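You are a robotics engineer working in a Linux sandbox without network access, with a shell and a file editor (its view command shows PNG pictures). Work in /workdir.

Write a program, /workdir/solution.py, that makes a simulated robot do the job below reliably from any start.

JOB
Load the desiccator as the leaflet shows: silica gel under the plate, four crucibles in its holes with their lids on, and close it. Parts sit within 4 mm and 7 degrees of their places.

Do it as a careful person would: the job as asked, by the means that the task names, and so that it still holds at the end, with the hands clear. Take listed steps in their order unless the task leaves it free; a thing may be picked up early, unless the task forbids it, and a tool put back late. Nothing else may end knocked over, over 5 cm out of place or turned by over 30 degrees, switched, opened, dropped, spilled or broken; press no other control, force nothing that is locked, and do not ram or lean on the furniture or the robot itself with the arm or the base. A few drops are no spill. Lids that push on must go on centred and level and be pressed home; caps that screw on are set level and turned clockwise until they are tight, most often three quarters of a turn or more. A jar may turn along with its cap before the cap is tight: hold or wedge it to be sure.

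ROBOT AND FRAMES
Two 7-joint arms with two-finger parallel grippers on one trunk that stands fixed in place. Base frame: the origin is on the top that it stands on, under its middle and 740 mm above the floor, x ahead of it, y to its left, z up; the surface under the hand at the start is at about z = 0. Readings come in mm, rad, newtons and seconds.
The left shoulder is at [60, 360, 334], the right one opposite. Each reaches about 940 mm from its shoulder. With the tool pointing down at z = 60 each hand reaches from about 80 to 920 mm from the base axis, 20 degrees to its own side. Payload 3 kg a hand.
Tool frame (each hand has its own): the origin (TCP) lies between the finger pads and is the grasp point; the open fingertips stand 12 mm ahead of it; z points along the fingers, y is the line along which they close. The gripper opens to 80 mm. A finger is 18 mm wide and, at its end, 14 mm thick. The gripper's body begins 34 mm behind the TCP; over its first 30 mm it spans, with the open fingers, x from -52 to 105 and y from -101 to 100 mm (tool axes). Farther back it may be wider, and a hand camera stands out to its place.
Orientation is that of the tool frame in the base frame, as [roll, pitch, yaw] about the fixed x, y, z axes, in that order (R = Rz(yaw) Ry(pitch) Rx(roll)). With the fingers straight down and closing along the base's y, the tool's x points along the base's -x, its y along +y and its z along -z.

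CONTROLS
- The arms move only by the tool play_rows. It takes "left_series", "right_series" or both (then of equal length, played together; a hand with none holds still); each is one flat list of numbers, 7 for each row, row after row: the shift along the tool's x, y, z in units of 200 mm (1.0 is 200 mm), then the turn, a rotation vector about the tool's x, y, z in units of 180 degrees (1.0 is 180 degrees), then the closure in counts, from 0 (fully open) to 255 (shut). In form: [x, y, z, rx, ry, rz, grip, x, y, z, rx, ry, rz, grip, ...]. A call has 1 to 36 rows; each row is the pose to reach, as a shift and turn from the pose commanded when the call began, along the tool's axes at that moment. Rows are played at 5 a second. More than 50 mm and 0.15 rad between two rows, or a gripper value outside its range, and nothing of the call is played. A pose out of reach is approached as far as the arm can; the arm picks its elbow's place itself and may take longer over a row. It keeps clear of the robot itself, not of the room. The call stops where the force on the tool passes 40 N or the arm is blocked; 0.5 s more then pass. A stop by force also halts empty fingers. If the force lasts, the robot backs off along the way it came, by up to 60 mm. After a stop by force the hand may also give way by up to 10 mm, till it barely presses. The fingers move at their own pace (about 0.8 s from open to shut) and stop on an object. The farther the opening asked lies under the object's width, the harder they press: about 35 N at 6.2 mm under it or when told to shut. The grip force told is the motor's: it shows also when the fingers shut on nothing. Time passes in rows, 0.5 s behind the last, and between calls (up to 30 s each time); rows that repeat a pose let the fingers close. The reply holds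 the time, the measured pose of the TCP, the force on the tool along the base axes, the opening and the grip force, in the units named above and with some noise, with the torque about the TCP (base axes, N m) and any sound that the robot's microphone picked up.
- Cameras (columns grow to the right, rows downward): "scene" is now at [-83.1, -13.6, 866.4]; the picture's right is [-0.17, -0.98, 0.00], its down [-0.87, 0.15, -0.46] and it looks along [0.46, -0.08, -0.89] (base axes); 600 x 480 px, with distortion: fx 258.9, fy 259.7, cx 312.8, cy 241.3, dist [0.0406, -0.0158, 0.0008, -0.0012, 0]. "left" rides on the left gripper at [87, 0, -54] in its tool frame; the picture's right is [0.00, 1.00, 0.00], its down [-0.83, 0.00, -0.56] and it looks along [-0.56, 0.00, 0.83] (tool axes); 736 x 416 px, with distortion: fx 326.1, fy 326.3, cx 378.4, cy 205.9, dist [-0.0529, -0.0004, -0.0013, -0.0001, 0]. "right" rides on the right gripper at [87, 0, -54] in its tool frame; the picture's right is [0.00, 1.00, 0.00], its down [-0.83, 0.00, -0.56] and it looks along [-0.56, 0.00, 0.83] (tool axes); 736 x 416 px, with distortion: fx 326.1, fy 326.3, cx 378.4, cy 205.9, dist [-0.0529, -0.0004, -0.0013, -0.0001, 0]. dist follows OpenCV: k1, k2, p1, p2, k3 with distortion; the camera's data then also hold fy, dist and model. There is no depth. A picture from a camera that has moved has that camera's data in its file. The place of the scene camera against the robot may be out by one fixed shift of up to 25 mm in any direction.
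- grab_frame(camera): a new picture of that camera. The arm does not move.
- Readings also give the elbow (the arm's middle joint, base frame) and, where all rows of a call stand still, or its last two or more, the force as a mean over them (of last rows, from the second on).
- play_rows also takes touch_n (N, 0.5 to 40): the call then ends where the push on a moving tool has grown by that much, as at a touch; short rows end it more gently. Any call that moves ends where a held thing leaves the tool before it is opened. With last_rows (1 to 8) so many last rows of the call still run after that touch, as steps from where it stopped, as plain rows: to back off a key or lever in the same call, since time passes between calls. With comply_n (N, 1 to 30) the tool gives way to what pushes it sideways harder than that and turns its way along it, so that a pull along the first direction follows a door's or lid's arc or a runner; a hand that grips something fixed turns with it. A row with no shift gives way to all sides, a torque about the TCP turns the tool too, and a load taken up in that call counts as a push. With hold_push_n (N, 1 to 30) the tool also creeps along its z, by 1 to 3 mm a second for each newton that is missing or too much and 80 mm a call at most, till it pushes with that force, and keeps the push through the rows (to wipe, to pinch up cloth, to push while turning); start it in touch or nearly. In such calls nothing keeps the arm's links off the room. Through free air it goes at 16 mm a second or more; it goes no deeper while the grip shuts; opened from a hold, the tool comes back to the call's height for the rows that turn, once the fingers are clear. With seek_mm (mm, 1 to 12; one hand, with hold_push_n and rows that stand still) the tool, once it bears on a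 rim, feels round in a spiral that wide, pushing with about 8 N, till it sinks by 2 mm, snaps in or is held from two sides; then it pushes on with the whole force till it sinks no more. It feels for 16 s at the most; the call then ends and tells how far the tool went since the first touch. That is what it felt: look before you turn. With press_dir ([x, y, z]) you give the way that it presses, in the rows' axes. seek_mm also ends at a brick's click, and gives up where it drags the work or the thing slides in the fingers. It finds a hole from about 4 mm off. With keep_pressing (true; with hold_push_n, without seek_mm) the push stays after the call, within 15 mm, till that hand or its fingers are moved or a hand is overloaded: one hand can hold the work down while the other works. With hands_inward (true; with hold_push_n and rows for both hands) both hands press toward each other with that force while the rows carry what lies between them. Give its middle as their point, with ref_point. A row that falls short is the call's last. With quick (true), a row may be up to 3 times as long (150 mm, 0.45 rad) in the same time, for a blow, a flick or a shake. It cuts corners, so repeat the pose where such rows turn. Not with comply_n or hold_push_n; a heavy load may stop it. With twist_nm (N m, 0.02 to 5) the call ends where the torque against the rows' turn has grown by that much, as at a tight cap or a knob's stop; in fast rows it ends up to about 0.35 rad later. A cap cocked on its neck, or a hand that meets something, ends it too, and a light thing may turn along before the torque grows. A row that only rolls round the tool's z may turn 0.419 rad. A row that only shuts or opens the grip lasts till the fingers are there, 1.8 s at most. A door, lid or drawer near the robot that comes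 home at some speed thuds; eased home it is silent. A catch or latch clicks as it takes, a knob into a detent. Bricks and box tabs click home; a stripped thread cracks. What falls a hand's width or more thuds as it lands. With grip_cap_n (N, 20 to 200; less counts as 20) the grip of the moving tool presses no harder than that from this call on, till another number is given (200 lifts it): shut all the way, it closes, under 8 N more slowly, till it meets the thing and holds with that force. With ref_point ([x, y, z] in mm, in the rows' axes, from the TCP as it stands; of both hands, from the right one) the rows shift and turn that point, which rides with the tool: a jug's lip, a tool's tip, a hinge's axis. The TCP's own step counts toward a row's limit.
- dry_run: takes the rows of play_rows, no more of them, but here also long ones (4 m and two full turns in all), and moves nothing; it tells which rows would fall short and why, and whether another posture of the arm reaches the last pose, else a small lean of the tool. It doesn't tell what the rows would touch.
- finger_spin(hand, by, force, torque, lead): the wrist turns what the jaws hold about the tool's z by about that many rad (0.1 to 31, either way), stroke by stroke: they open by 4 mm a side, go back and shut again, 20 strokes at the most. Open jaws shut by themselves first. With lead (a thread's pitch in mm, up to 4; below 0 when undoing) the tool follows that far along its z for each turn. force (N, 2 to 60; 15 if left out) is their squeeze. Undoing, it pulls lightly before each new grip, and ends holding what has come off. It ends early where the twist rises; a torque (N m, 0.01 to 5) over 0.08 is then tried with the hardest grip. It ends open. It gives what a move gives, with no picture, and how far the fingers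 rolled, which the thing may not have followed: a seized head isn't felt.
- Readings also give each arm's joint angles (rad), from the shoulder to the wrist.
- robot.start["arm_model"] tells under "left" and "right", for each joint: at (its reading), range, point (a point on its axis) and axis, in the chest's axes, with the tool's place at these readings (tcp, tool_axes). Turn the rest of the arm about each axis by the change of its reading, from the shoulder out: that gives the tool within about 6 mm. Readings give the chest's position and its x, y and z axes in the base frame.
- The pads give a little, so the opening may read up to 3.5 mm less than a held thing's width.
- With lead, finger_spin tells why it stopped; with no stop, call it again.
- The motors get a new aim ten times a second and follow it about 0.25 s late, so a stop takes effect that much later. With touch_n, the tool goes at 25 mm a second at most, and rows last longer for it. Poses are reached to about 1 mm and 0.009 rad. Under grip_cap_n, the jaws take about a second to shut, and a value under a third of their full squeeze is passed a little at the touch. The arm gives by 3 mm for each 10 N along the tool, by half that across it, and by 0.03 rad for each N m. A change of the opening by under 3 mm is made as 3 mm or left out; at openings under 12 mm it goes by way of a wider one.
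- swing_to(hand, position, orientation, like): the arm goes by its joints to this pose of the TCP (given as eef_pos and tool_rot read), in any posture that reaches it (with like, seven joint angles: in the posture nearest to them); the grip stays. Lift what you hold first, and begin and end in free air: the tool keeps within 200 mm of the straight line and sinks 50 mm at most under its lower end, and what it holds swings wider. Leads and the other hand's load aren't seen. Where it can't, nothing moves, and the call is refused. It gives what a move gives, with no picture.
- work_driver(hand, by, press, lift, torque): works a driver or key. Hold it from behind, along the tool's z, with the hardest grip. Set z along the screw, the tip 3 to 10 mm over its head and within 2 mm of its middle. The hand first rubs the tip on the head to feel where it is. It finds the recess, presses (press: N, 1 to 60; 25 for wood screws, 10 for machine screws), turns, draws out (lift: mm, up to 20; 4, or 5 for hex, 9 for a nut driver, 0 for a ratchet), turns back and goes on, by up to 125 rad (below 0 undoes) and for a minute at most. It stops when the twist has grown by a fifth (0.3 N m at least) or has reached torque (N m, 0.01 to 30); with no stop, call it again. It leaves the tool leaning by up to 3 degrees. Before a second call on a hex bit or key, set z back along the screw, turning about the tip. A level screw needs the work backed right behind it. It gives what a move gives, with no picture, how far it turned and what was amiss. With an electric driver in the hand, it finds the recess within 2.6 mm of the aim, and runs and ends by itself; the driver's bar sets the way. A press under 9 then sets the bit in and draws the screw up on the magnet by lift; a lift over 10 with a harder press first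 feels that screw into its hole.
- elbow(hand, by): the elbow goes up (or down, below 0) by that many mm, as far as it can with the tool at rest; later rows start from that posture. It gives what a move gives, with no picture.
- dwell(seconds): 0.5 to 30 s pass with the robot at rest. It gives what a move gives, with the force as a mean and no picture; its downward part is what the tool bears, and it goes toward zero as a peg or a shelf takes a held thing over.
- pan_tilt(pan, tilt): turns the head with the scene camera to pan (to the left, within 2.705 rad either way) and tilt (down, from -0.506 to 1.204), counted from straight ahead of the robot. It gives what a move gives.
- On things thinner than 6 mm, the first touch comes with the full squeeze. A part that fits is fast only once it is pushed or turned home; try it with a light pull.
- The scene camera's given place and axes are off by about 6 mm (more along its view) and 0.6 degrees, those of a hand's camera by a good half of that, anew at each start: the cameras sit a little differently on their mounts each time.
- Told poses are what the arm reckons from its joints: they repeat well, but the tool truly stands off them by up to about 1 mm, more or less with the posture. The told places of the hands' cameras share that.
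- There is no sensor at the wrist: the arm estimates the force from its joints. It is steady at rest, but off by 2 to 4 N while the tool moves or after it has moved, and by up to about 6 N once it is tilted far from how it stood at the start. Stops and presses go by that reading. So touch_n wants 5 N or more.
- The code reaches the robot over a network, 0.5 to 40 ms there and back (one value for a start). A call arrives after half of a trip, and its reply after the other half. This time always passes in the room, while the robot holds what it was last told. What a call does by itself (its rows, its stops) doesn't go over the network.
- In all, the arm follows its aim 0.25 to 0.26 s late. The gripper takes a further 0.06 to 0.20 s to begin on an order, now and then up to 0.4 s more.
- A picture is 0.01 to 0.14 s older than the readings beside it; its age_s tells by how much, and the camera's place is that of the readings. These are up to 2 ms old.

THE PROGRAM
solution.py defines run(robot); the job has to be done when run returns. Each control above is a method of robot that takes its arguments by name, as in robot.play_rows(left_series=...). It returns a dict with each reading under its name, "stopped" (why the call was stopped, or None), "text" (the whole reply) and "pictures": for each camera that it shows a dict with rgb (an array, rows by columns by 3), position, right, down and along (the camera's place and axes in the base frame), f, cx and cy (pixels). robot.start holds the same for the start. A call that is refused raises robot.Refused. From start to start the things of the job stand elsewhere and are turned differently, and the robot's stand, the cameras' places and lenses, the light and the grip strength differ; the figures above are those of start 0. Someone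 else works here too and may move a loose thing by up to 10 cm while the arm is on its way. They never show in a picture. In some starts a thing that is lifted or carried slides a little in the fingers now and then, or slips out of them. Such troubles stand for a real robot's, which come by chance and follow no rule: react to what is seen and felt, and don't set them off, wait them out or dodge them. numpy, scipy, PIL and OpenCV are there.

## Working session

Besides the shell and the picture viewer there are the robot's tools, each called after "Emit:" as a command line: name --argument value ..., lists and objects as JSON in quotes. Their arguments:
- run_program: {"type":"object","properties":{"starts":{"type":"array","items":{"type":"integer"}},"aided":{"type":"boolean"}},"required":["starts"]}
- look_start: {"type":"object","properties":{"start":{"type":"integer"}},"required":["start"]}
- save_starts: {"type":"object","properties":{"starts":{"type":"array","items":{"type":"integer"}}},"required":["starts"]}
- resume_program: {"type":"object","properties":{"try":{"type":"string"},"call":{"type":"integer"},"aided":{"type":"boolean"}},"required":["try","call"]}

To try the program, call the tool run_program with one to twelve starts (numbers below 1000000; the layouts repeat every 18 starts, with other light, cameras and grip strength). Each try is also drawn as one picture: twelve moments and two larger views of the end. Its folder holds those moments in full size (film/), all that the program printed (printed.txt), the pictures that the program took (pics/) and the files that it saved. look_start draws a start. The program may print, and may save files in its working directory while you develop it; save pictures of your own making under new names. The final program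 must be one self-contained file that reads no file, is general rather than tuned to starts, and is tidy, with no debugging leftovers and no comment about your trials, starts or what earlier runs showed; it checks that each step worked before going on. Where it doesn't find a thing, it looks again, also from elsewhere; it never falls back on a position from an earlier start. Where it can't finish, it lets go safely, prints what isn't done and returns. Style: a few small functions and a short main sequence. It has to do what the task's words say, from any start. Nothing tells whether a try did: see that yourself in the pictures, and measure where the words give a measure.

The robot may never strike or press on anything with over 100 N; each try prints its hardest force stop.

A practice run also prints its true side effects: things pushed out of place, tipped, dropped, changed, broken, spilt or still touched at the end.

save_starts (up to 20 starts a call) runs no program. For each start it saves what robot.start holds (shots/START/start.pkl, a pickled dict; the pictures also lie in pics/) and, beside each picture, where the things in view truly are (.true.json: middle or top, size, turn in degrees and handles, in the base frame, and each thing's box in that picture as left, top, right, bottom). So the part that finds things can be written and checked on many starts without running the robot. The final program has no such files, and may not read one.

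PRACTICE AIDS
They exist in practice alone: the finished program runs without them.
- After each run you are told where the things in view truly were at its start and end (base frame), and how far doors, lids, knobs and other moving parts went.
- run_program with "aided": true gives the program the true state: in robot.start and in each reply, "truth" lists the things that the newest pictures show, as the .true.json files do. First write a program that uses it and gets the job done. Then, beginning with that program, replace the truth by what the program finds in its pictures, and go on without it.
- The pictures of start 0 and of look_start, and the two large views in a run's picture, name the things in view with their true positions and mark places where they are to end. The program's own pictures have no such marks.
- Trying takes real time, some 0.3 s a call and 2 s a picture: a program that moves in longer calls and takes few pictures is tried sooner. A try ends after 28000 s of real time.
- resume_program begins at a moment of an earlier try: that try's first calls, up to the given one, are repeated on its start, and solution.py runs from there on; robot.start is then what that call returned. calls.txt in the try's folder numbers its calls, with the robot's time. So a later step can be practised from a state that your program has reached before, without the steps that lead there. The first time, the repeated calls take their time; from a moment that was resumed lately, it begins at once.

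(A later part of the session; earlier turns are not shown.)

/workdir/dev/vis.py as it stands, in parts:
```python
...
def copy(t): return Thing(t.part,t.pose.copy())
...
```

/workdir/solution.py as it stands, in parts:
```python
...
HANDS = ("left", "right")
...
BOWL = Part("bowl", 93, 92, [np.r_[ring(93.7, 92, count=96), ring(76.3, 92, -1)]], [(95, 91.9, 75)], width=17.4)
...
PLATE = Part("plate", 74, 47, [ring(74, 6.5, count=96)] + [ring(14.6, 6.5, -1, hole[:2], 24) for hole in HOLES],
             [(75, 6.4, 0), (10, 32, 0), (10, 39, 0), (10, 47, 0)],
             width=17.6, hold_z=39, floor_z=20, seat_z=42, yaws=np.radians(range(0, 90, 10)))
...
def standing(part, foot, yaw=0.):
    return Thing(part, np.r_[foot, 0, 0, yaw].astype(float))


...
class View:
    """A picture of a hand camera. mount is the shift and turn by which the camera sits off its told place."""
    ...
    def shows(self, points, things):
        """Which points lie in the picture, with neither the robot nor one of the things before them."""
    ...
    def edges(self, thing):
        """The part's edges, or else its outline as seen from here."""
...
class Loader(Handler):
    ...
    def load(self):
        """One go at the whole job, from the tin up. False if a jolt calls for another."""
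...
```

```bash
cd /workdir && sed -n 420,830p solution.py
```

```text
            * np.tanh(strength / (2 * FAINT)) / 2 for view, local, found, across, strength, _ in marks if len(local)])

    for reach in reaches:
        marks = [(view, *view.snap(thing, reach, scene)) for view in views]
        steps = least_squares(misses, steps, args=(marks,), x_scale="jac", max_nfev=8).x
        misses(steps, [])


def match(views, thing, scene, reach=1.):
    """The share of the thing's visible edges that lie where they should, and how many outlines of it are visible."""
    strength, offset = np.concatenate([view.snap(thing, reach, scene)[3:] for view in views], axis=1)
    hits = np.tanh(strength / (STRONG if thing.foot[2] < 20 else FAINT)) * np.exp(-(offset / .8) ** 4)
    return hits.sum() / max(len(hits), 12), len(hits) / len(views[0].edges(thing))


def confirm(guess, own_view, views, scene):
    """Fits a guess to the view that it came from, then to all. Gives how well they bear it out, or 0."""
    part = guess.part
    for seen_in, reaches in (([own_view], (9, 5, 2) if part.fallen else (5, 2)), (views, (5, 2))):
        if match(seen_in, guess, scene, reaches[0] + 1)[0] < part.sure - .15:
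            return 0
        fit(seen_in, guess, LEVEL, scene, reaches)
    share, outlines = match(views, guess, scene, 1 if len(views) == 1 else 3)
    blue = np.mean([view.shows_gel(guess, scene) for view in views])
    enough = share > part.sure and outlines > (.75 if part.fallen else .4) * min(len(views), 2)
    return share + blue if enough and (part.fallen or (blue > 0) == (part is TIN)) else 0


def find(views, parts, scene, z=0.):
    """All such parts that stand at that height and are not yet in the scene, the surest first."""
    scores, found = {}, []
    for part, view in product(parts, views):
        done = [thing for thing, score in scores.items() if score > .9 and thing.part is part]
        scores.update({guess: confirm(guess, view, views, scene)
                       for guess in view.guesses(part, scene, z) if is_new(guess, done)})
    for thing in sorted(scores, key=scores.get, reverse=True):
        if scores[thing] and is_new(thing, scene + found):
            found.append(thing)
    return found


def find_large(views, part, scene):
    """The leaflet or the desiccator, or None. These are large enough to be found before the cameras are calibrated."""
    def evidence(views, thing):
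        share, outlines = match(views, thing, scene, 12 if len(views) == 1 else 25)
        return (share - .6) * outlines

    fitted = []
    for view in views:
        guesses = view.leaflet_guesses() if part is LEAFLET else view.guesses(part, scene)
        for guess in sorted(guesses, key=lambda guess: -evidence([view], guess))[:8]:
            fit([view], guess, LEVEL, scene, (12, 5, 2))
            fitted.append(guess)
    best = max(fitted, key=lambda guess: evidence(views, guess), default=None)
    return best if best and evidence(views, best) > .17 else None


# ---------------------------------------------------------------- moving among the things

CRUISE = 120.  # height above the bench at which a hand and its load travel
REST = np.array([.8, -.3, -.8, 1.9, .2, 1.3, 0])
YAWS = np.radians(np.arange(-180, 180, 15))


@dataclass(eq=False)
class Way:
    """Tool axes and the straight run of points that the tool is to follow with them."""
    axes: np.ndarray
    points: np.ndarray
    cost: float = 0.
    note: object = None


class Arms:
    """Both arms, with a map of what they must keep clear of."""

    def __init__(self, robot):
        self.robot, self.read = robot, dict(robot.start)
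        self.things, self.leaflet = [], None
        self.grip = dict.fromkeys(HANDS, 0)
        self.active = None  # the hand that is at work; the other one rests
        self.held = None  # what it holds, posed in the tool's frame
        self.random = np.random.default_rng(0)

    def call(self, control, **arguments):
        reply = getattr(self.robot, control)(**arguments)
        self.read.update(reply)
        if self.held and ("left the tool" in str(reply["stopped"]) or self.opening < self.held.part.width - 6):
            self.held = None
            raise Setback("a part slipped out of the fingers")
        return reply

    @property
    def opening(self):
        return self.read[self.active + "_grip_width"]

    def pose(self):
        axes = Rotation.from_euler("xyz", self.read[self.active + "_tool_rot"]).as_matrix()
        return np.array(self.read[self.active + "_eef_pos"]), axes

    def joints(self, hand):
        return np.array(self.read[hand + "_joint angles"])

    def rows(self, points, axes, step):
        """The rows that lead from the present pose through the points, in steps of at most that length."""
        here, now = self.pose()
        swing = Rotation.from_matrix(now.T @ axes).as_rotvec()
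        path = [here]
        for point in np.reshape(points, (-1, 3)):
            count = int(max(np.linalg.norm(point - path[-1]) / step, np.linalg.norm(swing) / .1)) + 1
            path += list(np.linspace(path[-1], point, count + 1)[1:])
        shares = np.linspace(0, 1, len(path))[1:, None]
        rows = np.c_[(path[1:] - here) @ now / 200, shares * swing / np.pi, 0 * shares + self.grip[self.active]]
        return {self.active + "_series": rows.ravel().tolist()}

    def move(self, points, axes, step=25., **options):
        """A straight move. False if it ended at a touch that it was to feel for."""
        stopped = self.call("play_rows", **self.rows(points, axes, step), **options)["stopped"]
        if stopped and "touch_n" not in options:
            raise Setback("the hand met something in its way")
        return not stopped

    def set_grip(self, opening, **options):
        self.grip[self.active] = grip = int(round(255 * (1 - np.clip(opening, 0, 80) / 80)))
        self.call("play_rows", **{self.active + "_series": 2 * [0, 0, 0, 0, 0, 0, grip]}, **options)

    def extra_balls(self, hand, opening):
        """Balls that fill the fingers and what they hold, in the tool's frame."""
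        if not self.held or hand != self.active:
            return finger_balls(opening)
        rim = ring(max(self.held.part.radius - 22, 0), 10, count=8)[:, :3]
        return np.vstack([finger_balls(opening), np.c_[self.held.foot + rim @ self.held.axes.T, np.full(8, 22)]])

    def room_gaps(self, points, skip=()):
        """Distance of each point from the things on the bench, the leaflet, and the shelf and wall behind it."""
        posts = [(*t.foot[:2], t.part.radius, t.foot[2] + t.part.height) for t in self.things if t not in skip]
        gaps = np.minimum(points[:, 0] + 350, 850 - abs(points[:, 1]))
        if posts:
            gaps = np.minimum(gaps, post_gaps(points, np.array(posts)))
        return np.minimum(gaps, card_gaps(points, self.leaflet) - 5) if self.leaflet else gaps

    def gaps(self, hand, q, opening, skip=(), floor=None):
        """The clearance of each posture. Without a floor, the fingers and their load may come down to the bench."""
        other = HANDS[hand == "left"]
        other_arm = arm_balls(other, REST if other == self.active else self.joints(other), [finger_balls(80)])
        extra = self.extra_balls(hand, opening)
        centres, radii = arm_balls(hand, q, [extra])
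        room = self.room_gaps(centres[:, INNER:].reshape(-1, 3), skip).reshape(len(q), -1) - radii[INNER:]
        low = centres[..., 2] - radii
        low = low[:, :-len(extra)] + 10 if floor is None else low - floor
        return np.minimum.reduce([self_gaps(centres, radii, np.column_stack(other_arm)), room.min(1), low.min(1)])

    def best_posture(self, hand, way, opening, skip):
        """The cost and the first posture of the arm's best run along a way, or None."""
        chain = postures(hand, way.points[0], way.axes)[:, None]
        for point in way.points[1:]:
            q = postures(hand, point, way.axes)
            if not len(q) or not len(chain):
                return None
            jumps = cdist(chain[:, -1], q)
            chain = np.concatenate([chain, q[jumps.argmin(1), None]], 1)[jumps.min(1) < .55]
        chain = chain[frames(hand, chain)[3][0][..., 2].min(1) > 380]
        if not len(chain):
            return None
        gap = self.gaps(hand, chain.reshape(-1, 7), opening, skip).reshape(len(chain), -1).min(1)
        first = chain[:, 0]
        cost = (np.maximum(35 - gap, 0) ** 2 / 100 + 50 * np.maximum(.35 - joint_room(chain).min(1), 0) ** 2
                + abs(first) @ [0, 0, .3, 0, .4, 0, 0] + .15 * np.linalg.norm(first - self.joints(hand), axis=1))
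        cost[gap < 6] = np.inf
        return (cost.min() + .6 * (hand != self.active), first[cost.argmin()]) if cost.min() < np.inf else None

    def ranked(self, hands, ways, opening, skip):
        """Yields cost, hand, way and posture, the cheapest first. hands maps each hand to a cost of using it."""
        waiting = sorted(((way.cost + extra, hand, way) for way in ways for hand, extra in hands.items()),
                         key=lambda entry: -entry[0])
        ready = []
        while waiting or ready:
            if ready and (not waiting or ready[-1][0] <= waiting[-1][0] + 1.5):
                yield ready.pop()
                continue
            cost, hand, way = waiting.pop()
            best = self.best_posture(hand, way, opening, skip)
            if best:
                ready = sorted(ready + [(cost + best[0], hand, way, best[1])], key=lambda entry: -entry[0])

    def cost(self, hands, ways, opening, skip):
        return next(self.ranked(hands, ways, opening, skip), [np.inf])[0]

    def route(self, goal, tilt):
        """Postures that lead to the goal by straight joint moves, clear of everything and with the load upright."""
        hand, start, opening = self.active, self.joints(self.active), self.opening
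        ends = np.array([start, goal])
        centres, radii = arm_balls(hand, ends, [self.extra_balls(hand, opening)])
        margin = min(25., self.gaps(hand, ends, opening, floor=-np.inf).min() - 4)
        floor = min(CRUISE, (centres[..., 2] - radii).min()) - 15 - margin
        ups = frames(hand, ends)[-1][1][:, 2]
        tilt += np.arccos(min(ups[0] @ ups[1], 1))

        def clear(q):
            level = not self.held or frames(hand, q)[-1][1][:, 2] @ ups[0] > np.cos(tilt)
            return level & (self.gaps(hand, q, opening, floor=floor) > margin)

        def passable(a, b):
            return clear(np.linspace(a, b, int(abs(a - b).max() / .04) + 3)[1:-1]).all()

        if passable(start, goal):
            return [goal]
        nodes = []
        for _ in range(100):
            near, axes = frames(hand, ends[self.random.integers(2)])[-1]
            point = near * [.8, .8, 0] + [80, 0, 0] + self.random.uniform([-150, -150, 150], [150, 150, 420])
            q = postures(hand, point, turn("z", self.random.uniform(-np.pi, np.pi)) @ axes, 40)
            nodes += list(self.random.permutation(q)[:3])
        nodes = np.vstack([ends, np.array(nodes)[clear(np.array(nodes))]])
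        lengths, checked = cdist(nodes, nodes) + .4, set()
        for _ in range(250):
            previous = dijkstra(lengths, indices=1, return_predecessors=True)[1]
            if previous[0] < 0:
                break
            path = [0]
            while path[-1] != 1:
                path.append(previous[path[-1]])
            for a, b in zip(path, path[1:]):
                if (a, b) not in checked and not passable(nodes[a], nodes[b]):
                    lengths[a, b] = lengths[b, a] = np.inf
                    break
                checked.add((a, b))
            else:
                return list(nodes[path[1:]])
        return None

    def hop(self, goal):
        """A straight joint move, made in halves where it is long or the robot refuses it. False if it fails."""
        start, (position, axes) = self.joints(self.active), frames(self.active, goal)[-1]
        length = abs(goal - start).max()
        if length < 1.3:
            with suppress(self.robot.Refused):
                return not self.call("swing_to", hand=self.active, position=position.tolist(), like=goal.tolist(),
                                     orientation=Rotation.from_matrix(axes).as_euler("xyz").tolist())["stopped"]
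        return length > .25 and self.hop((start + goal) / 2) and self.hop(goal)

    def swing(self, goal):
        """Takes the arm to a posture. False if there is no way."""
        path = next(filter(None, (self.route(goal, tilt) for tilt in (.2, .6, 1.2))), None)
        return bool(path) and all(map(self.hop, path))

    def park(self):
        if self.active and not self.swing(REST):
            raise Setback(f"the {self.active} arm finds no way to its rest")
        self.active = None

    def reach(self, hands, ways, opening, skip=()):
        """Brings a hand to the first point of the best way that it can follow. Gives that way."""
        for _, (_, hand, way, q) in zip(range(12), self.ranked(hands, ways, opening, skip)):
            if hand != self.active:
                self.park()
                self.active = hand
            if self.swing(q) and "fall short" not in self.robot.dry_run(**self.rows(way.points, way.axes, 45))["text"]:
                return way
        raise Setback("no arm gets there")


# ---------------------------------------------------------------- knowing where the things are

ABOVE = 235.  # the height from which a hand looks into the desiccator
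LOOKOUTS = [[(400, 300, 0), (420, 420, -90), (520, 300, 180)],  # x, y, heading of the left hand; the right mirrors it
            [(380, 150, 90), (350, 400, 135), (380, 60, 180), (560, 150, 0)],
            [(560, 400, 60), (300, 480, 180), (500, 80, -90)]]


class Bench(Arms):
    """Keeps the map up to date from the pictures of the hands' cameras."""

    def __init__(self, robot):
        super().__init__(robot)
        self.mounts = {hand: np.zeros(6) for hand in HANDS}
        self.bowl = None
        self.home = self.stand = None  # where the desiccator stood at first, and when the tin was last checked
        self.placed = {}  # the thing of each step that is done

    def scene(self, but=None):
        """All that may hide something."""
        things = self.things + [self.leaflet, self.held and self.held.moved(*self.pose())]
        return [thing for thing in things if thing and thing is not but]

    def within(self, thing):
        return thing.foot[2] > 3 and apart(thing.foot, self.bowl.foot) < 80

    def desiccator(self):
        return [self.bowl, *filter(self.within, self.things)]

    def loose(self, kind):
        return [thing for thing in self.things if thing.kind == kind and thing not in self.placed.values()]

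    def view(self):
        balls = [MAST, [(x, y, z, r) for x, y, r, top in FEET for z in np.arange(top - r / 2, 0, -50)]]
        for hand in HANDS:
            fingers = finger_balls(self.read[hand + "_grip_width"]) + [0, 0, 0, 2]
            arm = np.column_stack(arm_balls(hand, self.joints(hand), [fingers]))
            balls.append(np.r_[arm[:MIDDLE], arm[-len(fingers):]] if hand == self.active else arm)
        picture = self.robot.grab_frame(camera=self.active)["pictures"][self.active]
        return View(picture, self.mounts[self.active], np.vstack(balls))

    def look_from(self, lookouts):
        views = []
        for hand in sorted(HANDS, key=lambda hand: hand != self.active):
            side = -MIRROR[hand][1]
            for x, y, heading in lookouts:
                ways = [Way(pointing(np.radians(side * heading + off)), np.array([[x, side * y, 400.]]), abs(off) / 5)
                        for off in (0, 15, -15, 30, -30)]
                with suppress(Setback):
                    self.reach({hand: 0}, ways, self.read[hand + "_grip_width"])
                    views.append(self.view())
        return views

    def hover(self, hands):
        """Brings an empty hand over the middle of the desiccator."""
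        self.reach(hands, [Way(pointing(yaw), self.bowl.foot[None] + ABOVE * UP) for yaw in YAWS], 80)

    def calibrate(self, views):
        """Finds how the cameras sit on the hands, from the desiccator's flange as seen while each wrist rolls."""
        views = list(views)
        for hand in sorted(HANDS, key=lambda hand: hand != self.active):
            self.hover({hand: 0})
            posture = self.joints(hand)
            for roll in (-2.8, -.8, 1.2):
                self.swing(np.r_[posture[:6], roll])
                views.append(self.view())
                self.locate(views[-1], self.bowl)
        views = [view for view in views if match([view], self.bowl, self.scene(), 20)[0] > .5]
        cameras = [(mount, MOUNT) for mount in self.mounts.values()] + [(view.sway, SWAY) for view in views]
        fit(views, self.bowl, LEVEL, self.scene(), (12, 5, 2, 1), cameras)

    def survey(self):
        """Maps the bench afresh, and looks from further places as long as something is missing."""
        views, bowl_seen = [], False
        for lookouts in LOOKOUTS:
            views += self.look_from(lookouts)
            self.leaflet = self.leaflet or find_large(views, LEAFLET, [])
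            if self.bowl:
                bowl_seen = bowl_seen or any(self.locate(view, self.bowl) for view in views)
            elif bowl := find_large(views, BOWL, self.scene()):
                self.bowl, self.things, self.home, bowl_seen = bowl, [bowl], bowl.foot.copy(), True
                self.calibrate(views)
            if bowl_seen and self.leaflet:
                fit(views, self.leaflet, LEVEL, [], (12, 5, 2))
                self.things = self.desiccator()
                for parts in [[COVER], [PLATE], [TIN], [CRUCIBLE], [LID]] + FALLEN:
                    if (count := self.missing(parts[0].kind)) > 0:
                        self.things += find(views, parts, self.scene())[:count]
                if len(self.things) > len(STEPS):
                    return
        if not (bowl_seen and self.leaflet):
            raise Setback("the desiccator or its leaflet is nowhere to be seen")

    def missing(self, kind):
        return sum(part.kind == kind for part in STEPS) - sum(thing.kind == kind for thing in self.things)

    def locate(self, view, thing, spread=LEVEL):
        """Moves a thing to where the view shows it, at its place on the map or nearby. False if it does not show."""
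        scene, guess = self.scene(but=thing), Thing(thing.part, thing.pose.copy())
        fit([view], guess, spread, scene, (9, 4, 1.2) if thing.part is PLATE else (5, 2.5, 1.2))
        share, outlines = match([view], guess, scene)
        if share < .45 or outlines < .12:
            found = find([view], [thing.part], scene, thing.foot[2])
            guess = next((t for t in found if apart(t.foot, thing.foot) < (150 if thing.foot[2] < 3 else 30)), None)
            if not guess:
                return False
            if thing.part is PLATE:  # its holes keep their numbers
                guess.pose[5] -= np.round((guess.pose[5] - thing.pose[5]) / (np.pi / 2)) * np.pi / 2
            fit([view], guess, spread, scene)
        for content in self.desiccator()[1:] if thing is self.bowl else []:
            content.foot[:] += guess.foot - thing.foot
        thing.pose[:] = guess.pose
        return True

    def feel_held(self, view):
        """Measures how the held thing lies in the fingers. That it has slid down takes clearly better evidence."""
        (position, axes), scores = self.pose(), {}
        for drop, spread in ((0, PINCHED), (0, SLID), (4, SLID), (8, SLID), (12, SLID)):
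            thing = self.held.moved(position - drop * UP, axes)
            fit([view], thing, spread, [], heading=np.arctan2(-axes[0, 1], axes[1, 1]))
            scores[thing] = match([view], thing, [])[0] - .2 * (spread is SLID)
        thing = max(scores, key=scores.get)
        if scores[thing] > .4:
            self.held = thing.moved(-position @ axes, axes.T)


# ---------------------------------------------------------------- handling

GRIP_N, TOUCH_N = 30, 6
LEANS = {0: 0, 15: 6, -15: 6, -30: 6, -45: 7, 27: 8, -56: 9}  # degrees, and what each costs: it means a second grasp
LOWEST = 61.  # of the TCP in the desiccator; below that the hand would sit on the flange
BOTH = dict.fromkeys(HANDS, 0)


def grasp_point(thing, axes):
    """Where the TCP goes so that the pads lie on the thing's axis. Leaning flat into a tight spot, it stays short."""
    part, along = thing.part, axes[:, 2]
    height = max(part.hold_z, part.floor_z + 9 * (abs(axes[2, 0]) + abs(along[2])))
    short = np.array([9, 9, 3]) if along[2] > -.6 and not part.fallen else 3
    return thing.foot + height * thing.axes[:, 2] - short * along


def grasp_ways(thing, yaws=None):
    """Ways along the tool's axis to a grasp, from well above or, at a cost, from close by."""
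    if yaws is not None:
        choices = [(yaw, 0, 0) for yaw in yaws]
    elif thing.part.fallen:  # the fingers close about across it, and the hand leans so that it has far to turn
        skews = abs(np.sin(YAWS) * np.sin(thing.part.fallen))
        leans = np.where(np.cos(YAWS) > 0, min(LEANS), max(LEANS))
```

```bash
cd /workdir && sed -n 830,1217p solution.py
```

```text
        leans = np.where(np.cos(YAWS) > 0, min(LEANS), max(LEANS))
        choices = [(thing.pose[5] + yaw, lean, 25 * skew + abs(lean - best) / 5) for lean in LEANS
                   for yaw, skew, best in zip(YAWS, skews, leans) if skew < .5 and abs(np.cos(yaw)) > .1]
    else:
        choices = [(yaw, lean, cost) for lean, cost in LEANS.items() for yaw in YAWS]
    choices = [(pointing(yaw, np.radians(lean)), cost) for yaw, lean, cost in choices]
    return [Way(axes, grasp_point(thing, axes) - np.outer([back, back / 2, 0], axes[:, 2]), cost + extra)
            for axes, cost in choices for back, extra in ((CRUISE, 0), (60, 2))]


class Handler(Bench):
    """Takes things up and sets them down."""

    def grasp_cost(self, thing, hands, skip=()):
        return self.cost(hands, grasp_ways(thing), thing.part.width + 22, [thing, *skip])

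    def stays(self, thing):
        """Looks at a thing once more. False if it is no longer where the map had it."""
        view, mapped = self.view(), thing.pose.copy()
        if match([view], thing, self.scene())[1] < .25:  # too little of it could show from here
            return True
        seen = self.locate(view, thing, LOOSE if self.within(thing) else LEVEL)
        turned = thing.part.fallen % np.pi and abs(thing.pose[5] - mapped[5]) > .2
        return seen and not turned and apart(thing.foot, mapped) < 8

    def close_in(self, thing, way):
        """Goes down a way to a grasp, looking again from afar and from close by. False if the thing has moved."""
        if not self.stays(thing):
            return False
        short = thing.part.height - thing.part.hold_z + 26
        self.move(grasp_point(thing, way.axes) - short * way.axes[:, 2], way.axes)
        if not self.within(thing) and not self.stays(thing):
            return False
        return self.move(grasp_point(thing, way.axes), way.axes, step=5, touch_n=8)

    def yaws_at(self, foot):
        """How a hand may be turned in the desiccator. Near the wall, the fingers have to close along it."""
        x, y, _ = foot - self.bowl.foot
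        return np.arctan2(y, x) + np.array([0, np.pi]) if np.hypot(x, y) > 20 else YAWS

    def pick(self, thing, hands):
        inside = self.within(thing)
        opening = thing.part.width + (thing.part.play if inside else 22)
        tried = []
        while len(tried) < 5:
            ways = grasp_ways(thing, self.yaws_at(thing.foot) if inside else None)
            for way, other in product(ways, tried):  # after a miss it is better to come from another side
                way.cost += 3 * max(way.axes[:, 0] @ other.axes[:, 0], 0)
            way = self.reach(hands, ways, opening, self.desiccator() if inside else [thing])
            tried.append(way)
            self.set_grip(opening)
            if self.close_in(thing, way):
                self.set_grip(0, grip_cap_n=GRIP_N)
                if abs(self.opening - thing.part.width) < 4:
                    position, axes = self.pose()
                    self.things.remove(thing)
                    self.held = thing.moved(-position @ axes, axes.T)
                    self.move([position + 15 * UP, way.points[0]], way.axes)
                    return
                self.set_grip(opening)
            self.move([self.pose()[0] - 20 * way.axes[:, 2], way.points[0]], way.axes)
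        raise Setback(f"the {thing.kind} could not be grasped")

    def hang(self, axes):
        """From the TCP to the point under the held thing's middle, as low as the thing reaches."""
        thing, part = self.held.moved(0, axes), self.held.part
        depth = (part.hull @ thing.axes[2]).min() if part.fallen else 0
        return thing.foot + np.r_[thing.axes[:2, 2] * part.height / 2, depth]

    def lower(self, spot, axes):
        """Takes the held thing straight down to a spot. False if it met something on the way."""
        end, inside = spot - self.hang(axes), apart(spot, self.bowl.foot) < 80
        self.move([[*end[:2], self.pose()[0][2] - 10], end + (115 - spot[2] if inside else 25) * UP], axes)
        end[2] = max(end[2], LOWEST * inside)
        if self.move(end + 4 * UP, axes, step=4, touch_n=TOUCH_N):
            self.move(end, axes, step=1, touch_n=TOUCH_N)
        return self.pose()[0][2] - end[2] < 2.3

    def release(self, z):
        """Lets go of the held thing, which is to come to rest at that height."""
        thing, self.held = self.held.moved(*self.pose()), None
        self.set_grip(thing.part.width + thing.part.play)
        thing.pose[2:5] = z, 0, 0
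        self.things.append(thing)

    def withdraw(self):
        """Backs the hand up and out of the things."""
        position, axes = self.pose()
        if position[2] < 170:
            self.move([position - 25 * axes[:, 2], position - 25 * axes[:, 2] + (170 - position[2]) * UP], axes)

    def set_aside(self):
        """Sets the held thing down on a free patch of the bench, as nearly upright as the hand can turn it."""
        held, spots = self.held, np.array([(x, y, 0.) for x in range(200, 640, 40) for y in range(-400, 401, 40)])
        room = np.minimum(self.room_gaps(spots + 20 * UP), post_gaps(spots, KEEP_OUT) - 40) - held.part.radius
        costs = np.maximum(70 - room, 0) / 10 + np.linalg.norm(spots - [400, 0, 0], axis=1) / 70
        lean = -np.arcsin(held.axes[0, 2]) - np.sign(held.axes[0, 0]) * held.part.fallen
        turns = [pointing(yaw, lean.clip(*np.radians([min(LEANS), max(LEANS)]))) for yaw in YAWS[::2]]
        ways = [Way(axes, spots[i] - self.hang(axes) + np.outer([100, 50, 0], UP), costs[i], spots[i])
                for i in np.flatnonzero(room > 20) for axes in turns]
        way = self.reach({self.active: 0}, ways, held.part.width + held.part.play)
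        self.feel_held(self.view())
        self.lower(way.note, way.axes)
        self.release(0)
        self.withdraw()
        if held.part.fallen:
            self.survey()

    def slide_bowl(self, thing):
        """Takes the desiccator by its flange and slides it a little away from a thing that it bars the way to."""
        spots = self.home + ring(40, 0, count=16)[:, :3]
        spots = spots[self.room_gaps(spots + 10 * UP, self.desiccator()) > BOWL.radius]
        shift = max(spots, key=lambda spot: apart(spot, thing.foot), default=self.bowl.foot) - self.bowl.foot
        if np.linalg.norm(shift) < 10 or self.grasp_cost(thing, BOTH, self.things) == np.inf:
            raise Setback(f"no arm gets at the {thing.kind}")
        ways, opening = [], BOWL.width + 8
        for side, yaw in product((1, -1), (1, -1)):
            flange = side * 85 * shift / np.linalg.norm(shift) + 91 * UP
            points = self.bowl.foot + flange + [CRUISE * UP, 0 * UP, shift]
            ways.append(Way(pointing(np.arctan2(shift[1], shift[0]) + yaw * np.pi / 2), points, 1 - side, flange))
        way = self.reach(BOTH, ways, opening, self.desiccator())
        self.set_grip(opening)
        if not self.locate(self.view(), self.bowl):
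            raise Setback("the desiccator is gone")
        point = self.bowl.foot + way.note
        self.move(point + 30 * UP, way.axes)
        if self.move(point, way.axes, step=5, touch_n=8):
            self.set_grip(0, grip_cap_n=GRIP_N)
            self.move(point + shift, way.axes, step=2, touch_n=25)
            self.set_grip(opening)
        self.move(self.pose()[0] + CRUISE * UP, way.axes)
        self.locate(self.view(), self.bowl)

    def make_room(self, thing):
        """If a closer look bears out that a thing is barred, sets a neighbour aside or else slides the desiccator."""
        self.reach(BOTH, [replace(way, points=way.points[:1]) for way in grasp_ways(thing)], 80)
        if not self.stays(thing) or self.grasp_cost(thing, BOTH) < np.inf:
            return
        others = [other for other in self.things if other is not thing and other not in self.desiccator()]
        for other in sorted(others, key=lambda other: apart(other.foot, thing.foot) - other.part.radius)[:3]:
            if max(self.grasp_cost(thing, BOTH, [other]), self.grasp_cost(other, BOTH)) < np.inf:
                self.pick(other, BOTH)
                return self.set_aside()
        self.slide_bowl(thing)

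    def clear_ways(self):
        """If the desiccator is going to be in the way, it is slid now, while it has no load that could shift."""
        parts = [thing for thing in self.things if thing not in self.desiccator()]
        for thing in parts:
            if self.grasp_cost(thing, BOTH, parts) == np.inf:
                with suppress(Setback):
                    self.slide_bowl(thing)


# ---------------------------------------------------------------- the job

# Each crucible is looked at again before the lids go on, and each lid before the cover.
ORDER = [0, 1, 2, 3, 4, 5, 2, 3, 4, 6, 7, 8, 9, 6, 7, 8, 10]


class Loader(Handler):
    """Puts the parts in their seats and checks them there."""

    def seat(self, step):
        """Where the foot of a step's part belongs, and the thing that it sits on."""
        part = STEPS[step]
        host = self.placed[1] if part is CRUCIBLE else self.placed[step - 4] if part is LID else self.bowl
        foot = host.foot + (host.axes @ HOLES[step - 2] if part is CRUCIBLE else 0)
        return np.r_[foot[:2], part.seat_z], host

    def inside(self, step):
        """The part in the desiccator that is meant for a step's seat, if there is one."""
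        return next(filter(self.within, self.loose(STEPS[step].kind)), None)

    def closed(self):
        return any(thing.part is COVER for thing in self.desiccator())

    def seat_ways(self, step, hang):
        """Ways from above the desiccator down to a seat, for a part whose foot lies at hang in the tool's frame."""
        ways, yaws = [], self.yaws_at(self.seat(step)[0])
        if self.held and self.held.part is PLATE:  # it goes in square, as the leaflet shows it
            yaws = np.radians([45, 135, 225, 315]) - self.held.moved(0, pointing(0)).pose[5]
        for axes in map(pointing, yaws):
            end = self.seat(step)[0] - axes @ hang
            heights = [ABOVE - 40, 140, max(end[2], LOWEST)]
            ways.append(Way(axes, np.array([self.bowl.foot + ABOVE * UP] + [[*end[:2], z] for z in heights])))
        return ways

    def fetch(self, part, step):
        """Takes up such a part with the fingers straight down, in a hand that can take it to the step's seat."""
        ways = self.seat_ways(step, (part.hold_z + 3) * UP)
        costs = {hand: self.cost({hand: 0}, ways, part.width + part.play, self.desiccator()) for hand in HANDS}
        hands = {hand: min(cost - min(costs.values()), 8) for hand, cost in costs.items()}
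        for _ in range(8):
            costs = {thing: self.grasp_cost(thing, hands) for thing in self.loose(part.kind)}
            if not costs:
                raise Setback(f"no {part.kind} is to be seen")
            thing = min(costs, key=costs.get)
            if costs[thing] == np.inf:
                self.make_room(thing)
                continue
            self.pick(thing, hands)
            if hands[self.active] < 8 and thing.part is part and self.held.axes[2, 2] < -.99:
                return
            self.set_aside()
        raise Setback(f"no hand can take a {part.kind} to its place")

    def rack(self):
        """The plate with the rims of the crucibles in it, which show how it is turned once they hide its holes."""
        rims = [CRUCIBLE.edges[0] + [*hole[:2], CRUCIBLE.seat_z - PLATE.seat_z, 0, 0, 0]
                for step, hole in enumerate(HOLES, 2) if step in self.placed]
        return Thing(replace(PLATE, edges=PLATE.edges + rims), self.placed[1].pose)

    def look_in(self, step):
        """A picture from above the desiccator, with the desiccator and the host of a step's part measured in it."""
        if not self.held and np.linalg.norm(self.pose()[0] - self.bowl.foot - ABOVE * UP) > 20:
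            self.hover(BOTH)
        view = self.view()
        if not self.closed() and not self.locate(view, self.bowl):
            raise Setback("the desiccator is gone")
        host = self.seat(step)[1]
        if host is not self.bowl:
            self.locate(view, self.rack() if host.part is PLATE else host, SHIFTED)
        return view

    def jolted(self, view):
        """Whether the desiccator has moved. Its flange cannot be told from the cover's, so then the lids show it."""
        if self.closed():
            lids = [thing for thing in self.things if thing.part is LID]
            return np.mean([match([view], lid, self.scene(), 2)[0] for lid in lids]) < .4
        return apart(self.bowl.foot, self.stand) > 5

    def levelled(self, axes):
        """These tool axes, leaned a little if the held part would otherwise come down askew."""
        thing = self.held.moved(0, axes)
        lean = min(thing.tilt - .7 / thing.part.radius, .085)
        return cv2.Rodrigues(thing.pose[3:] * [-1, -1, 0] * lean / thing.tilt)[0] @ axes if lean > 0 else axes

    def put_in(self, step):
        """Seats the held part and lets go of it. If it does not go in, it is set aside for a fresh grasp."""
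        part = self.held.part
        for _ in range(3):
            ways = self.seat_ways(step, self.held.foot)
            way = self.reach({self.active: 0}, ways, part.width + part.play, self.desiccator())
            self.feel_held(self.look_in(step))
            if apart(self.bowl.foot, way.points[0]) > 8:
                continue
            seated = self.lower(self.seat(step)[0] + part.spare * UP, self.levelled(way.axes))
            if seated:
                self.release(part.seat_z)
            self.withdraw()
            self.move(way.points[0], way.axes)
            if seated:
                return
        self.set_aside()

    def sits(self, thing, step):
        """Whether a part in the desiccator is well within 4 mm and 7 degrees of its seat."""
        part = thing.part
        for _ in range(2):
            view = self.look_in(step)
            if part is TIN:
                self.stand = self.bowl.foot.copy()
            elif self.jolted(view):
                raise Jolt
            thing.pose[2:5] = part.seat_z, 0, 0
            seen = self.locate(view, thing, LOOSE)
            if seen and thing.tilt < np.radians(5) and abs(thing.foot[2] - part.seat_z) < 3:
                thing.pose[2:5] = part.seat_z, 0, 0
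                fit([view], thing, LEVEL, self.scene(), (3, 1))
                if apart(thing.foot, self.seat(step)[0]) < part.slack:
                    return True
            posture = self.joints(self.active)
            self.swing(np.r_[posture[:6], posture[6] + (2 if posture[6] < -.8 else -2)])
        if not seen:
            self.things.remove(thing)
            raise Setback(f"the {thing.kind} does not show in the desiccator")
        return False

    def centre(self, tin):
        """The fingers cannot reach the tin on the desiccator's floor, so it is drawn along with a crucible's foot."""
        self.fetch(CRUCIBLE, 0)
        lag, heading = .5, 0 * UP  # by how much the tin stays behind the hand, and which way it was drawn last
        for _ in range(5):
            way = self.reach({self.active: 0}, self.seat_ways(0, self.held.foot), 45, self.desiccator())
            view = self.look_in(0)
            self.feel_held(view)
            miss = (self.bowl.foot - tin.foot) * [1, 1, 0] if self.locate(view, tin) else 0 * UP
            if np.linalg.norm(miss) < 1.5:
                break
            lag, heading = np.clip(lag + miss @ heading, 0, 5), miss / np.linalg.norm(miss)
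            self.lower(tin.foot + (TIN.height - 2.5) * UP, way.axes)
            position, axes = self.pose()
            self.move(position + miss + lag * heading - .7 * UP, axes, step=2)
            self.move([self.pose()[0] + 30 * UP, way.points[0]], axes)
        self.set_aside()

    def search(self, step):
        """Frees the hand and maps the bench afresh. A part that stays missing may have fallen into its seat."""
        self.withdraw()
        if self.held:
            self.set_aside()
        self.set_grip(30)
        self.survey()
        if self.missing(STEPS[step].kind) and not self.inside(step):
            self.things.append(standing(STEPS[step], self.seat(step)[0]))

    def take_out(self, step):
        """Moves a step's part from the desiccator to the bench. True once it is out."""
        if thing := self.inside(step):
            self.look_in(step)
            self.pick(thing, BOTH)
            self.set_aside()
        return not self.inside(step)

    def advance(self, step):
        """Does what a step needs next. True once its part is seen to sit in its seat."""
        part, thing = STEPS[step], self.inside(step)
        if not thing:
            self.fetch(part, step)
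            self.put_in(step)
        elif self.sits(thing, step):
            self.placed[step] = thing
        elif part is TIN:
            self.centre(thing)
        else:  # on the bench it stands straight again for a fresh grasp
            self.take_out(step)
        return step in self.placed

    def persist(self, action, step):
        """Repeats an action on a step's part until it is done. After a setback, the bench is searched first."""
        self.placed.pop(step, None)
        trouble = None
        for _ in range(12):
            try:
                if trouble:
                    self.search(step)
                trouble = None
                if action(step):
                    return
            except Setback as why:
                trouble = why
        raise Setback(trouble or f"the {STEPS[step].kind} would not go into its place")

    def load(self):
        """One go at the whole job, from the tin up. False if a jolt calls for another."""
        for step in range(len(STEPS) - 1, 0, -1):
            self.persist(self.take_out, step)
        self.survey()
        self.clear_ways()
        with suppress(Jolt):
            for step in ORDER:
                self.persist(self.advance, step)
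        return len(self.placed) == len(STEPS)

    def get_ready(self):
        """Lifts both hands above everything before the arms swing to their rests."""
        for hand in HANDS:
            self.active, self.grip[hand] = hand, 160
            position, axes = self.pose()
            self.move([*position[:2], 450], axes, step=40)
        for hand in HANDS:
            self.active = hand
            self.park()

    def stand_down(self):
        """Sets down whatever is still held and takes the hands away."""
        with suppress(Setback):
            if self.held:
                self.withdraw()
                self.set_aside()
        with suppress(Setback):
            if self.active:
                self.withdraw()
                self.park()


def run(robot):
    loader = Loader(robot)
    try:
        loader.get_ready()
        if not any(loader.load() for _ in range(3)):
            raise Setback("the desiccator does not stay put")
        print("The desiccator is loaded and closed.")
    except (Setback, robot.Refused) as why:
        left = [part.kind for step, part in enumerate(STEPS) if step not in loader.placed]
        print(f"Stopped: {why}. Not in place: {', '.join(left)}.")
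    loader.stand_down()
```

```bash
cd /workdir && ls; ls shots | wc -l; ls shots | tr '\n' ' '; echo; ls dev; ls runs 2>/dev/null | tail -5; cat dev/events.py; cat dev/check_pics.py
```

```text
dev
old
pics
runs
shots
solution.py
src
start0
tmp.png
18
0 1 10 11 12 13 14 15 16 17 2 3 4 5 6 7 8 9 
aided1.py
aided2.py
aim.py
aim2.py
an_body.py
an_body2.py
base0.py
build.sh
cam.py
check_pics.py
data.py
edit.py
ends047.py
events.py
exp_tin.py
held.py
held2.py
held3.py
held4.py
judge.py
judge2.py
kin0.py
layouts.py
lids.py
mkprobe.py
mont.py
plan.py
probe_body.py
probe_cover.py
probe_cover2.py
probe_jolt.py
probe_lean.py
probe_push.py
probe_ref.py
probe_swing.py
probe_tip.py
rack.py
rings.py
shares.py
show.sh
sits2.py
sum.sh
test_fallen.py
test_plan.py
test_plan2.py
test_plan3.py
test_survey.py
tin_stats.py
trace.py
track.py
tune.py
vis.py
048_start2016
049_start1010
049_start1012
049_start1022
049_start2010
import sys,json,os,glob,numpy as np
for d in sorted(sum((glob.glob('/workdir/runs/%s_start*'%p) for p in sys.argv[1:]),[])):
    P=[]
    for f in sorted(glob.glob(d+'/pics/*.json'),key=lambda f:int(os.path.basename(f).split('_')[0])):
        if os.path.basename(f).startswith('000'): continue
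        p=json.load(open(f)); cam=np.array([p['right'],p['down'],p['along']]).T@np.array([[0,1,0],[-.83,0,-.56],[-.56,0,.83]])
        P.append((os.path.basename(f)[:-5],p['position']-cam@[87,0,-54]))
    again=[n for n,t in P[12:] if t[2]>380]
    if again: print(d[14:],'surveyed again',again[0],len(again),'before:',[(n,t.round()) for n,t in P if int(n.split('_')[0])<int(again[0].split('_')[0])][-1])
"""Measures the tin and shows the load in the pictures of unaided runs."""
import sys,json,os; sys.path.insert(0,'/workdir/dev')
from vis import *
FAR=np.array([[0,0,5000.,1]])
def views(d,mounts):
    out=[]
    for f in sorted(glob.glob(d+'/pics/*.png'),key=lambda f:int(os.path.basename(f).split('_')[0])):
        if os.path.basename(f).startswith('000'): continue
        p={k:(np.array(v) if isinstance(v,list) else v) for k,v in json.load(open(f[:-4]+'.json')).items()}
        p['rgb']=cv2.imread(f)[...,::-1].copy(); h=f[:-4].split('_')[-1]
        v=View(p,mounts[h],FAR); v.file=os.path.basename(f)
        cam=np.array([p['right'],p['down'],p['along']]).T@np.array([[0,1,0],[-.83,0,-.56],[-.56,0,.83]])
        v.tcp=p['position']-cam@[87,0,-54]; out.append(v)
    return out
tins,loads,labels=[],[],[]
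for d in runs(*sys.argv[1:]):
    mounts={h:np.zeros(6) for h in HANDS}; V=views(d,mounts)
    bowl=upright('bowl',[*V[6].tcp[:2],0])
    fit(V[6:7],bowl,LEVEL,[],(12,5,2))
    C=[v for v in V[6:12]]
    fit(C,bowl,LEVEL,[],(12,5,2,1),[(m,MOUNT) for m in mounts.values()]+[(v.sway,SWAY) for v in C])
    last=None; over=[]
    for v in V[12:]:
        if abs(v.tcp[2]-235)>6 or apart(v.tcp,bowl.foot)>55: continue
        over.append(v); b=upright('bowl',[*v.tcp[:2],0]); fit([v],b,LEVEL,[],(9,4,2,1))
        t=upright('tin',b.foot+6*UP)
        if v.shows_gel(t,[]):
            fit([v],t,LEVEL,[b],(9,4,2,1)); last=(v,b,t)
    v,b,t=last
    print(d[14:],'tin',v.file,(t.foot-b.foot)[:2].round(1),'%.1f mm'%apart(t.foot,b.foot),'match',np.round(match([v],t,[b]),2),'pictures',len(V))
    tins.append(cv2.resize(draw(v,[t,b],[b],1,around(v,b.foot+60*UP,150)),(240,200))); labels.append(d.split('start')[1])
    w=over[-3]; loads.append(cv2.resize(draw(w,[],[],1,around(w,b.foot+70*UP,150)),(240,200)))
sheet(tins+loads,6,labels=labels*2)
```

```bash
cd /workdir && cat > dev/flange_share.py <<'EOF'
"""Share of the flange outline that a hand camera can see past the held plate, for each start's cameras."""
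import sys,json,os,glob,numpy as np
sys.path.insert(0,'/workdir')
from solution import *
FAR=np.array([[0,0,5000.,1]])
rows=[]
seen=set()
for d in sorted(glob.glob('/workdir/runs/*_start*')):
    s=d.split('start')[1]
    if s in seen: continue
    fs=[glob.glob(d+'/pics/000_%s.json'%h) for h in HANDS]
    if not all(fs): continue
    seen.add(s)
    for h,f in zip(HANDS,fs):
        p={k:(np.array(v) if isinstance(v,list) else v) for k,v in json.load(open(f[0])).items()}
        p['rgb']=cv2.imread(f[0][:-4]+'png')[...,::-1].copy()
        rows.append((s,h,p))
print(len(seen),'starts'); print({k:v for k,v in rows[0][2].items() if k!='rgb'})
f=np.array([r[2]['f'] for r in rows]); cy=np.array([r[2]['cy'] for r in rows]); k1=np.array([r[2]['dist'][0] for r in rows])
al=np.array([r[2]['along'] for r in rows])
print('f',f.min(),f.max(),'cy',cy.min(),cy.max(),'k1',k1.min(),k1.max(),'along',al.min(0),al.max(0), {r[2]['rgb'].shape for r in rows})
out=[]
for s,h,p in rows:
    # at the start the tool points straight down with its x along -x
    q=dict(p); q['position']=np.array([-87.,0,235+54])
    v=View(q,np.zeros(6),FAR)
    bowl=standing(BOWL,[0,0,0]); plate=standing(PLATE,[0,0,235-42])
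    e=BOWL.edges[0][:,:3]
    out.append((v.shows(e,[plate,bowl]).mean(),s,h,round(float(p['f'])),round(float(p['cy']))))
out.sort(); 
for o in out[:12]: print(o)
print(np.percentile([o[0] for o in out],[0,5,25,50,75,100]).round(3))
print([o for o in out if o[1] in('1012','2010')])
EOF
python dev/flange_share.py
```

```text
135 starts
{'position': array([559. , 184. , 350.5]), 'right': array([ 0.0016,  1.    , -0.0012]), 'down': array([ 8.275e-01, -6.000e-04,  5.616e-01]), 'along': array([ 0.5616, -0.0019, -0.8275]), 'f': 326.1, 'cx': 378.4, 'cy': 205.9, 'fy': 326.3, 'dist': array([-0.0529, -0.0004, -0.0013, -0.0001,  0.    ]), 'model': 'radial', 'age_s': 0.044}
f 326.1 326.1 cy 205.9 205.9 k1 -0.0529 -0.0529 along [ 0.5584 -0.0053 -0.8296] [ 0.5655  0.0042 -0.8248] {(416, 736, 3)}
(np.float64(0.2152777777777778), '0', 'left', 326, 206)
(np.float64(0.2152777777777778), '0', 'right', 326, 206)
(np.float64(0.2152777777777778), '100', 'right', 326, 206)
(np.float64(0.2152777777777778), '1009', 'left', 326, 206)
(np.float64(0.2152777777777778), '1009', 'right', 326, 206)
(np.float64(0.2152777777777778), '101', 'left', 326, 206)
(np.float64(0.2152777777777778), '101', 'right', 326, 206)
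(np.float64(0.2152777777777778), '1011', 'left', 326, 206)
(np.float64(0.2152777777777778), '1012', 'left', 326, 206)
(np.float64(0.2152777777777778), '1012', 'right', 326, 206)
(np.float64(0.2152777777777778), '1013', 'left', 326, 206)
(np.float64(0.2152777777777778), '1013', 'right', 326, 206)
[0.215 0.215 0.215 0.215 0.222 0.229]
[(np.float64(0.2152777777777778), '1012', 'left', 326, 206), (np.float64(0.2152777777777778), '1012', 'right', 326, 206), (np.float64(0.2152777777777778), '2010', 'left', 326, 206), (np.float64(0.2152777777777778), '2010', 'right', 326, 206)]
```

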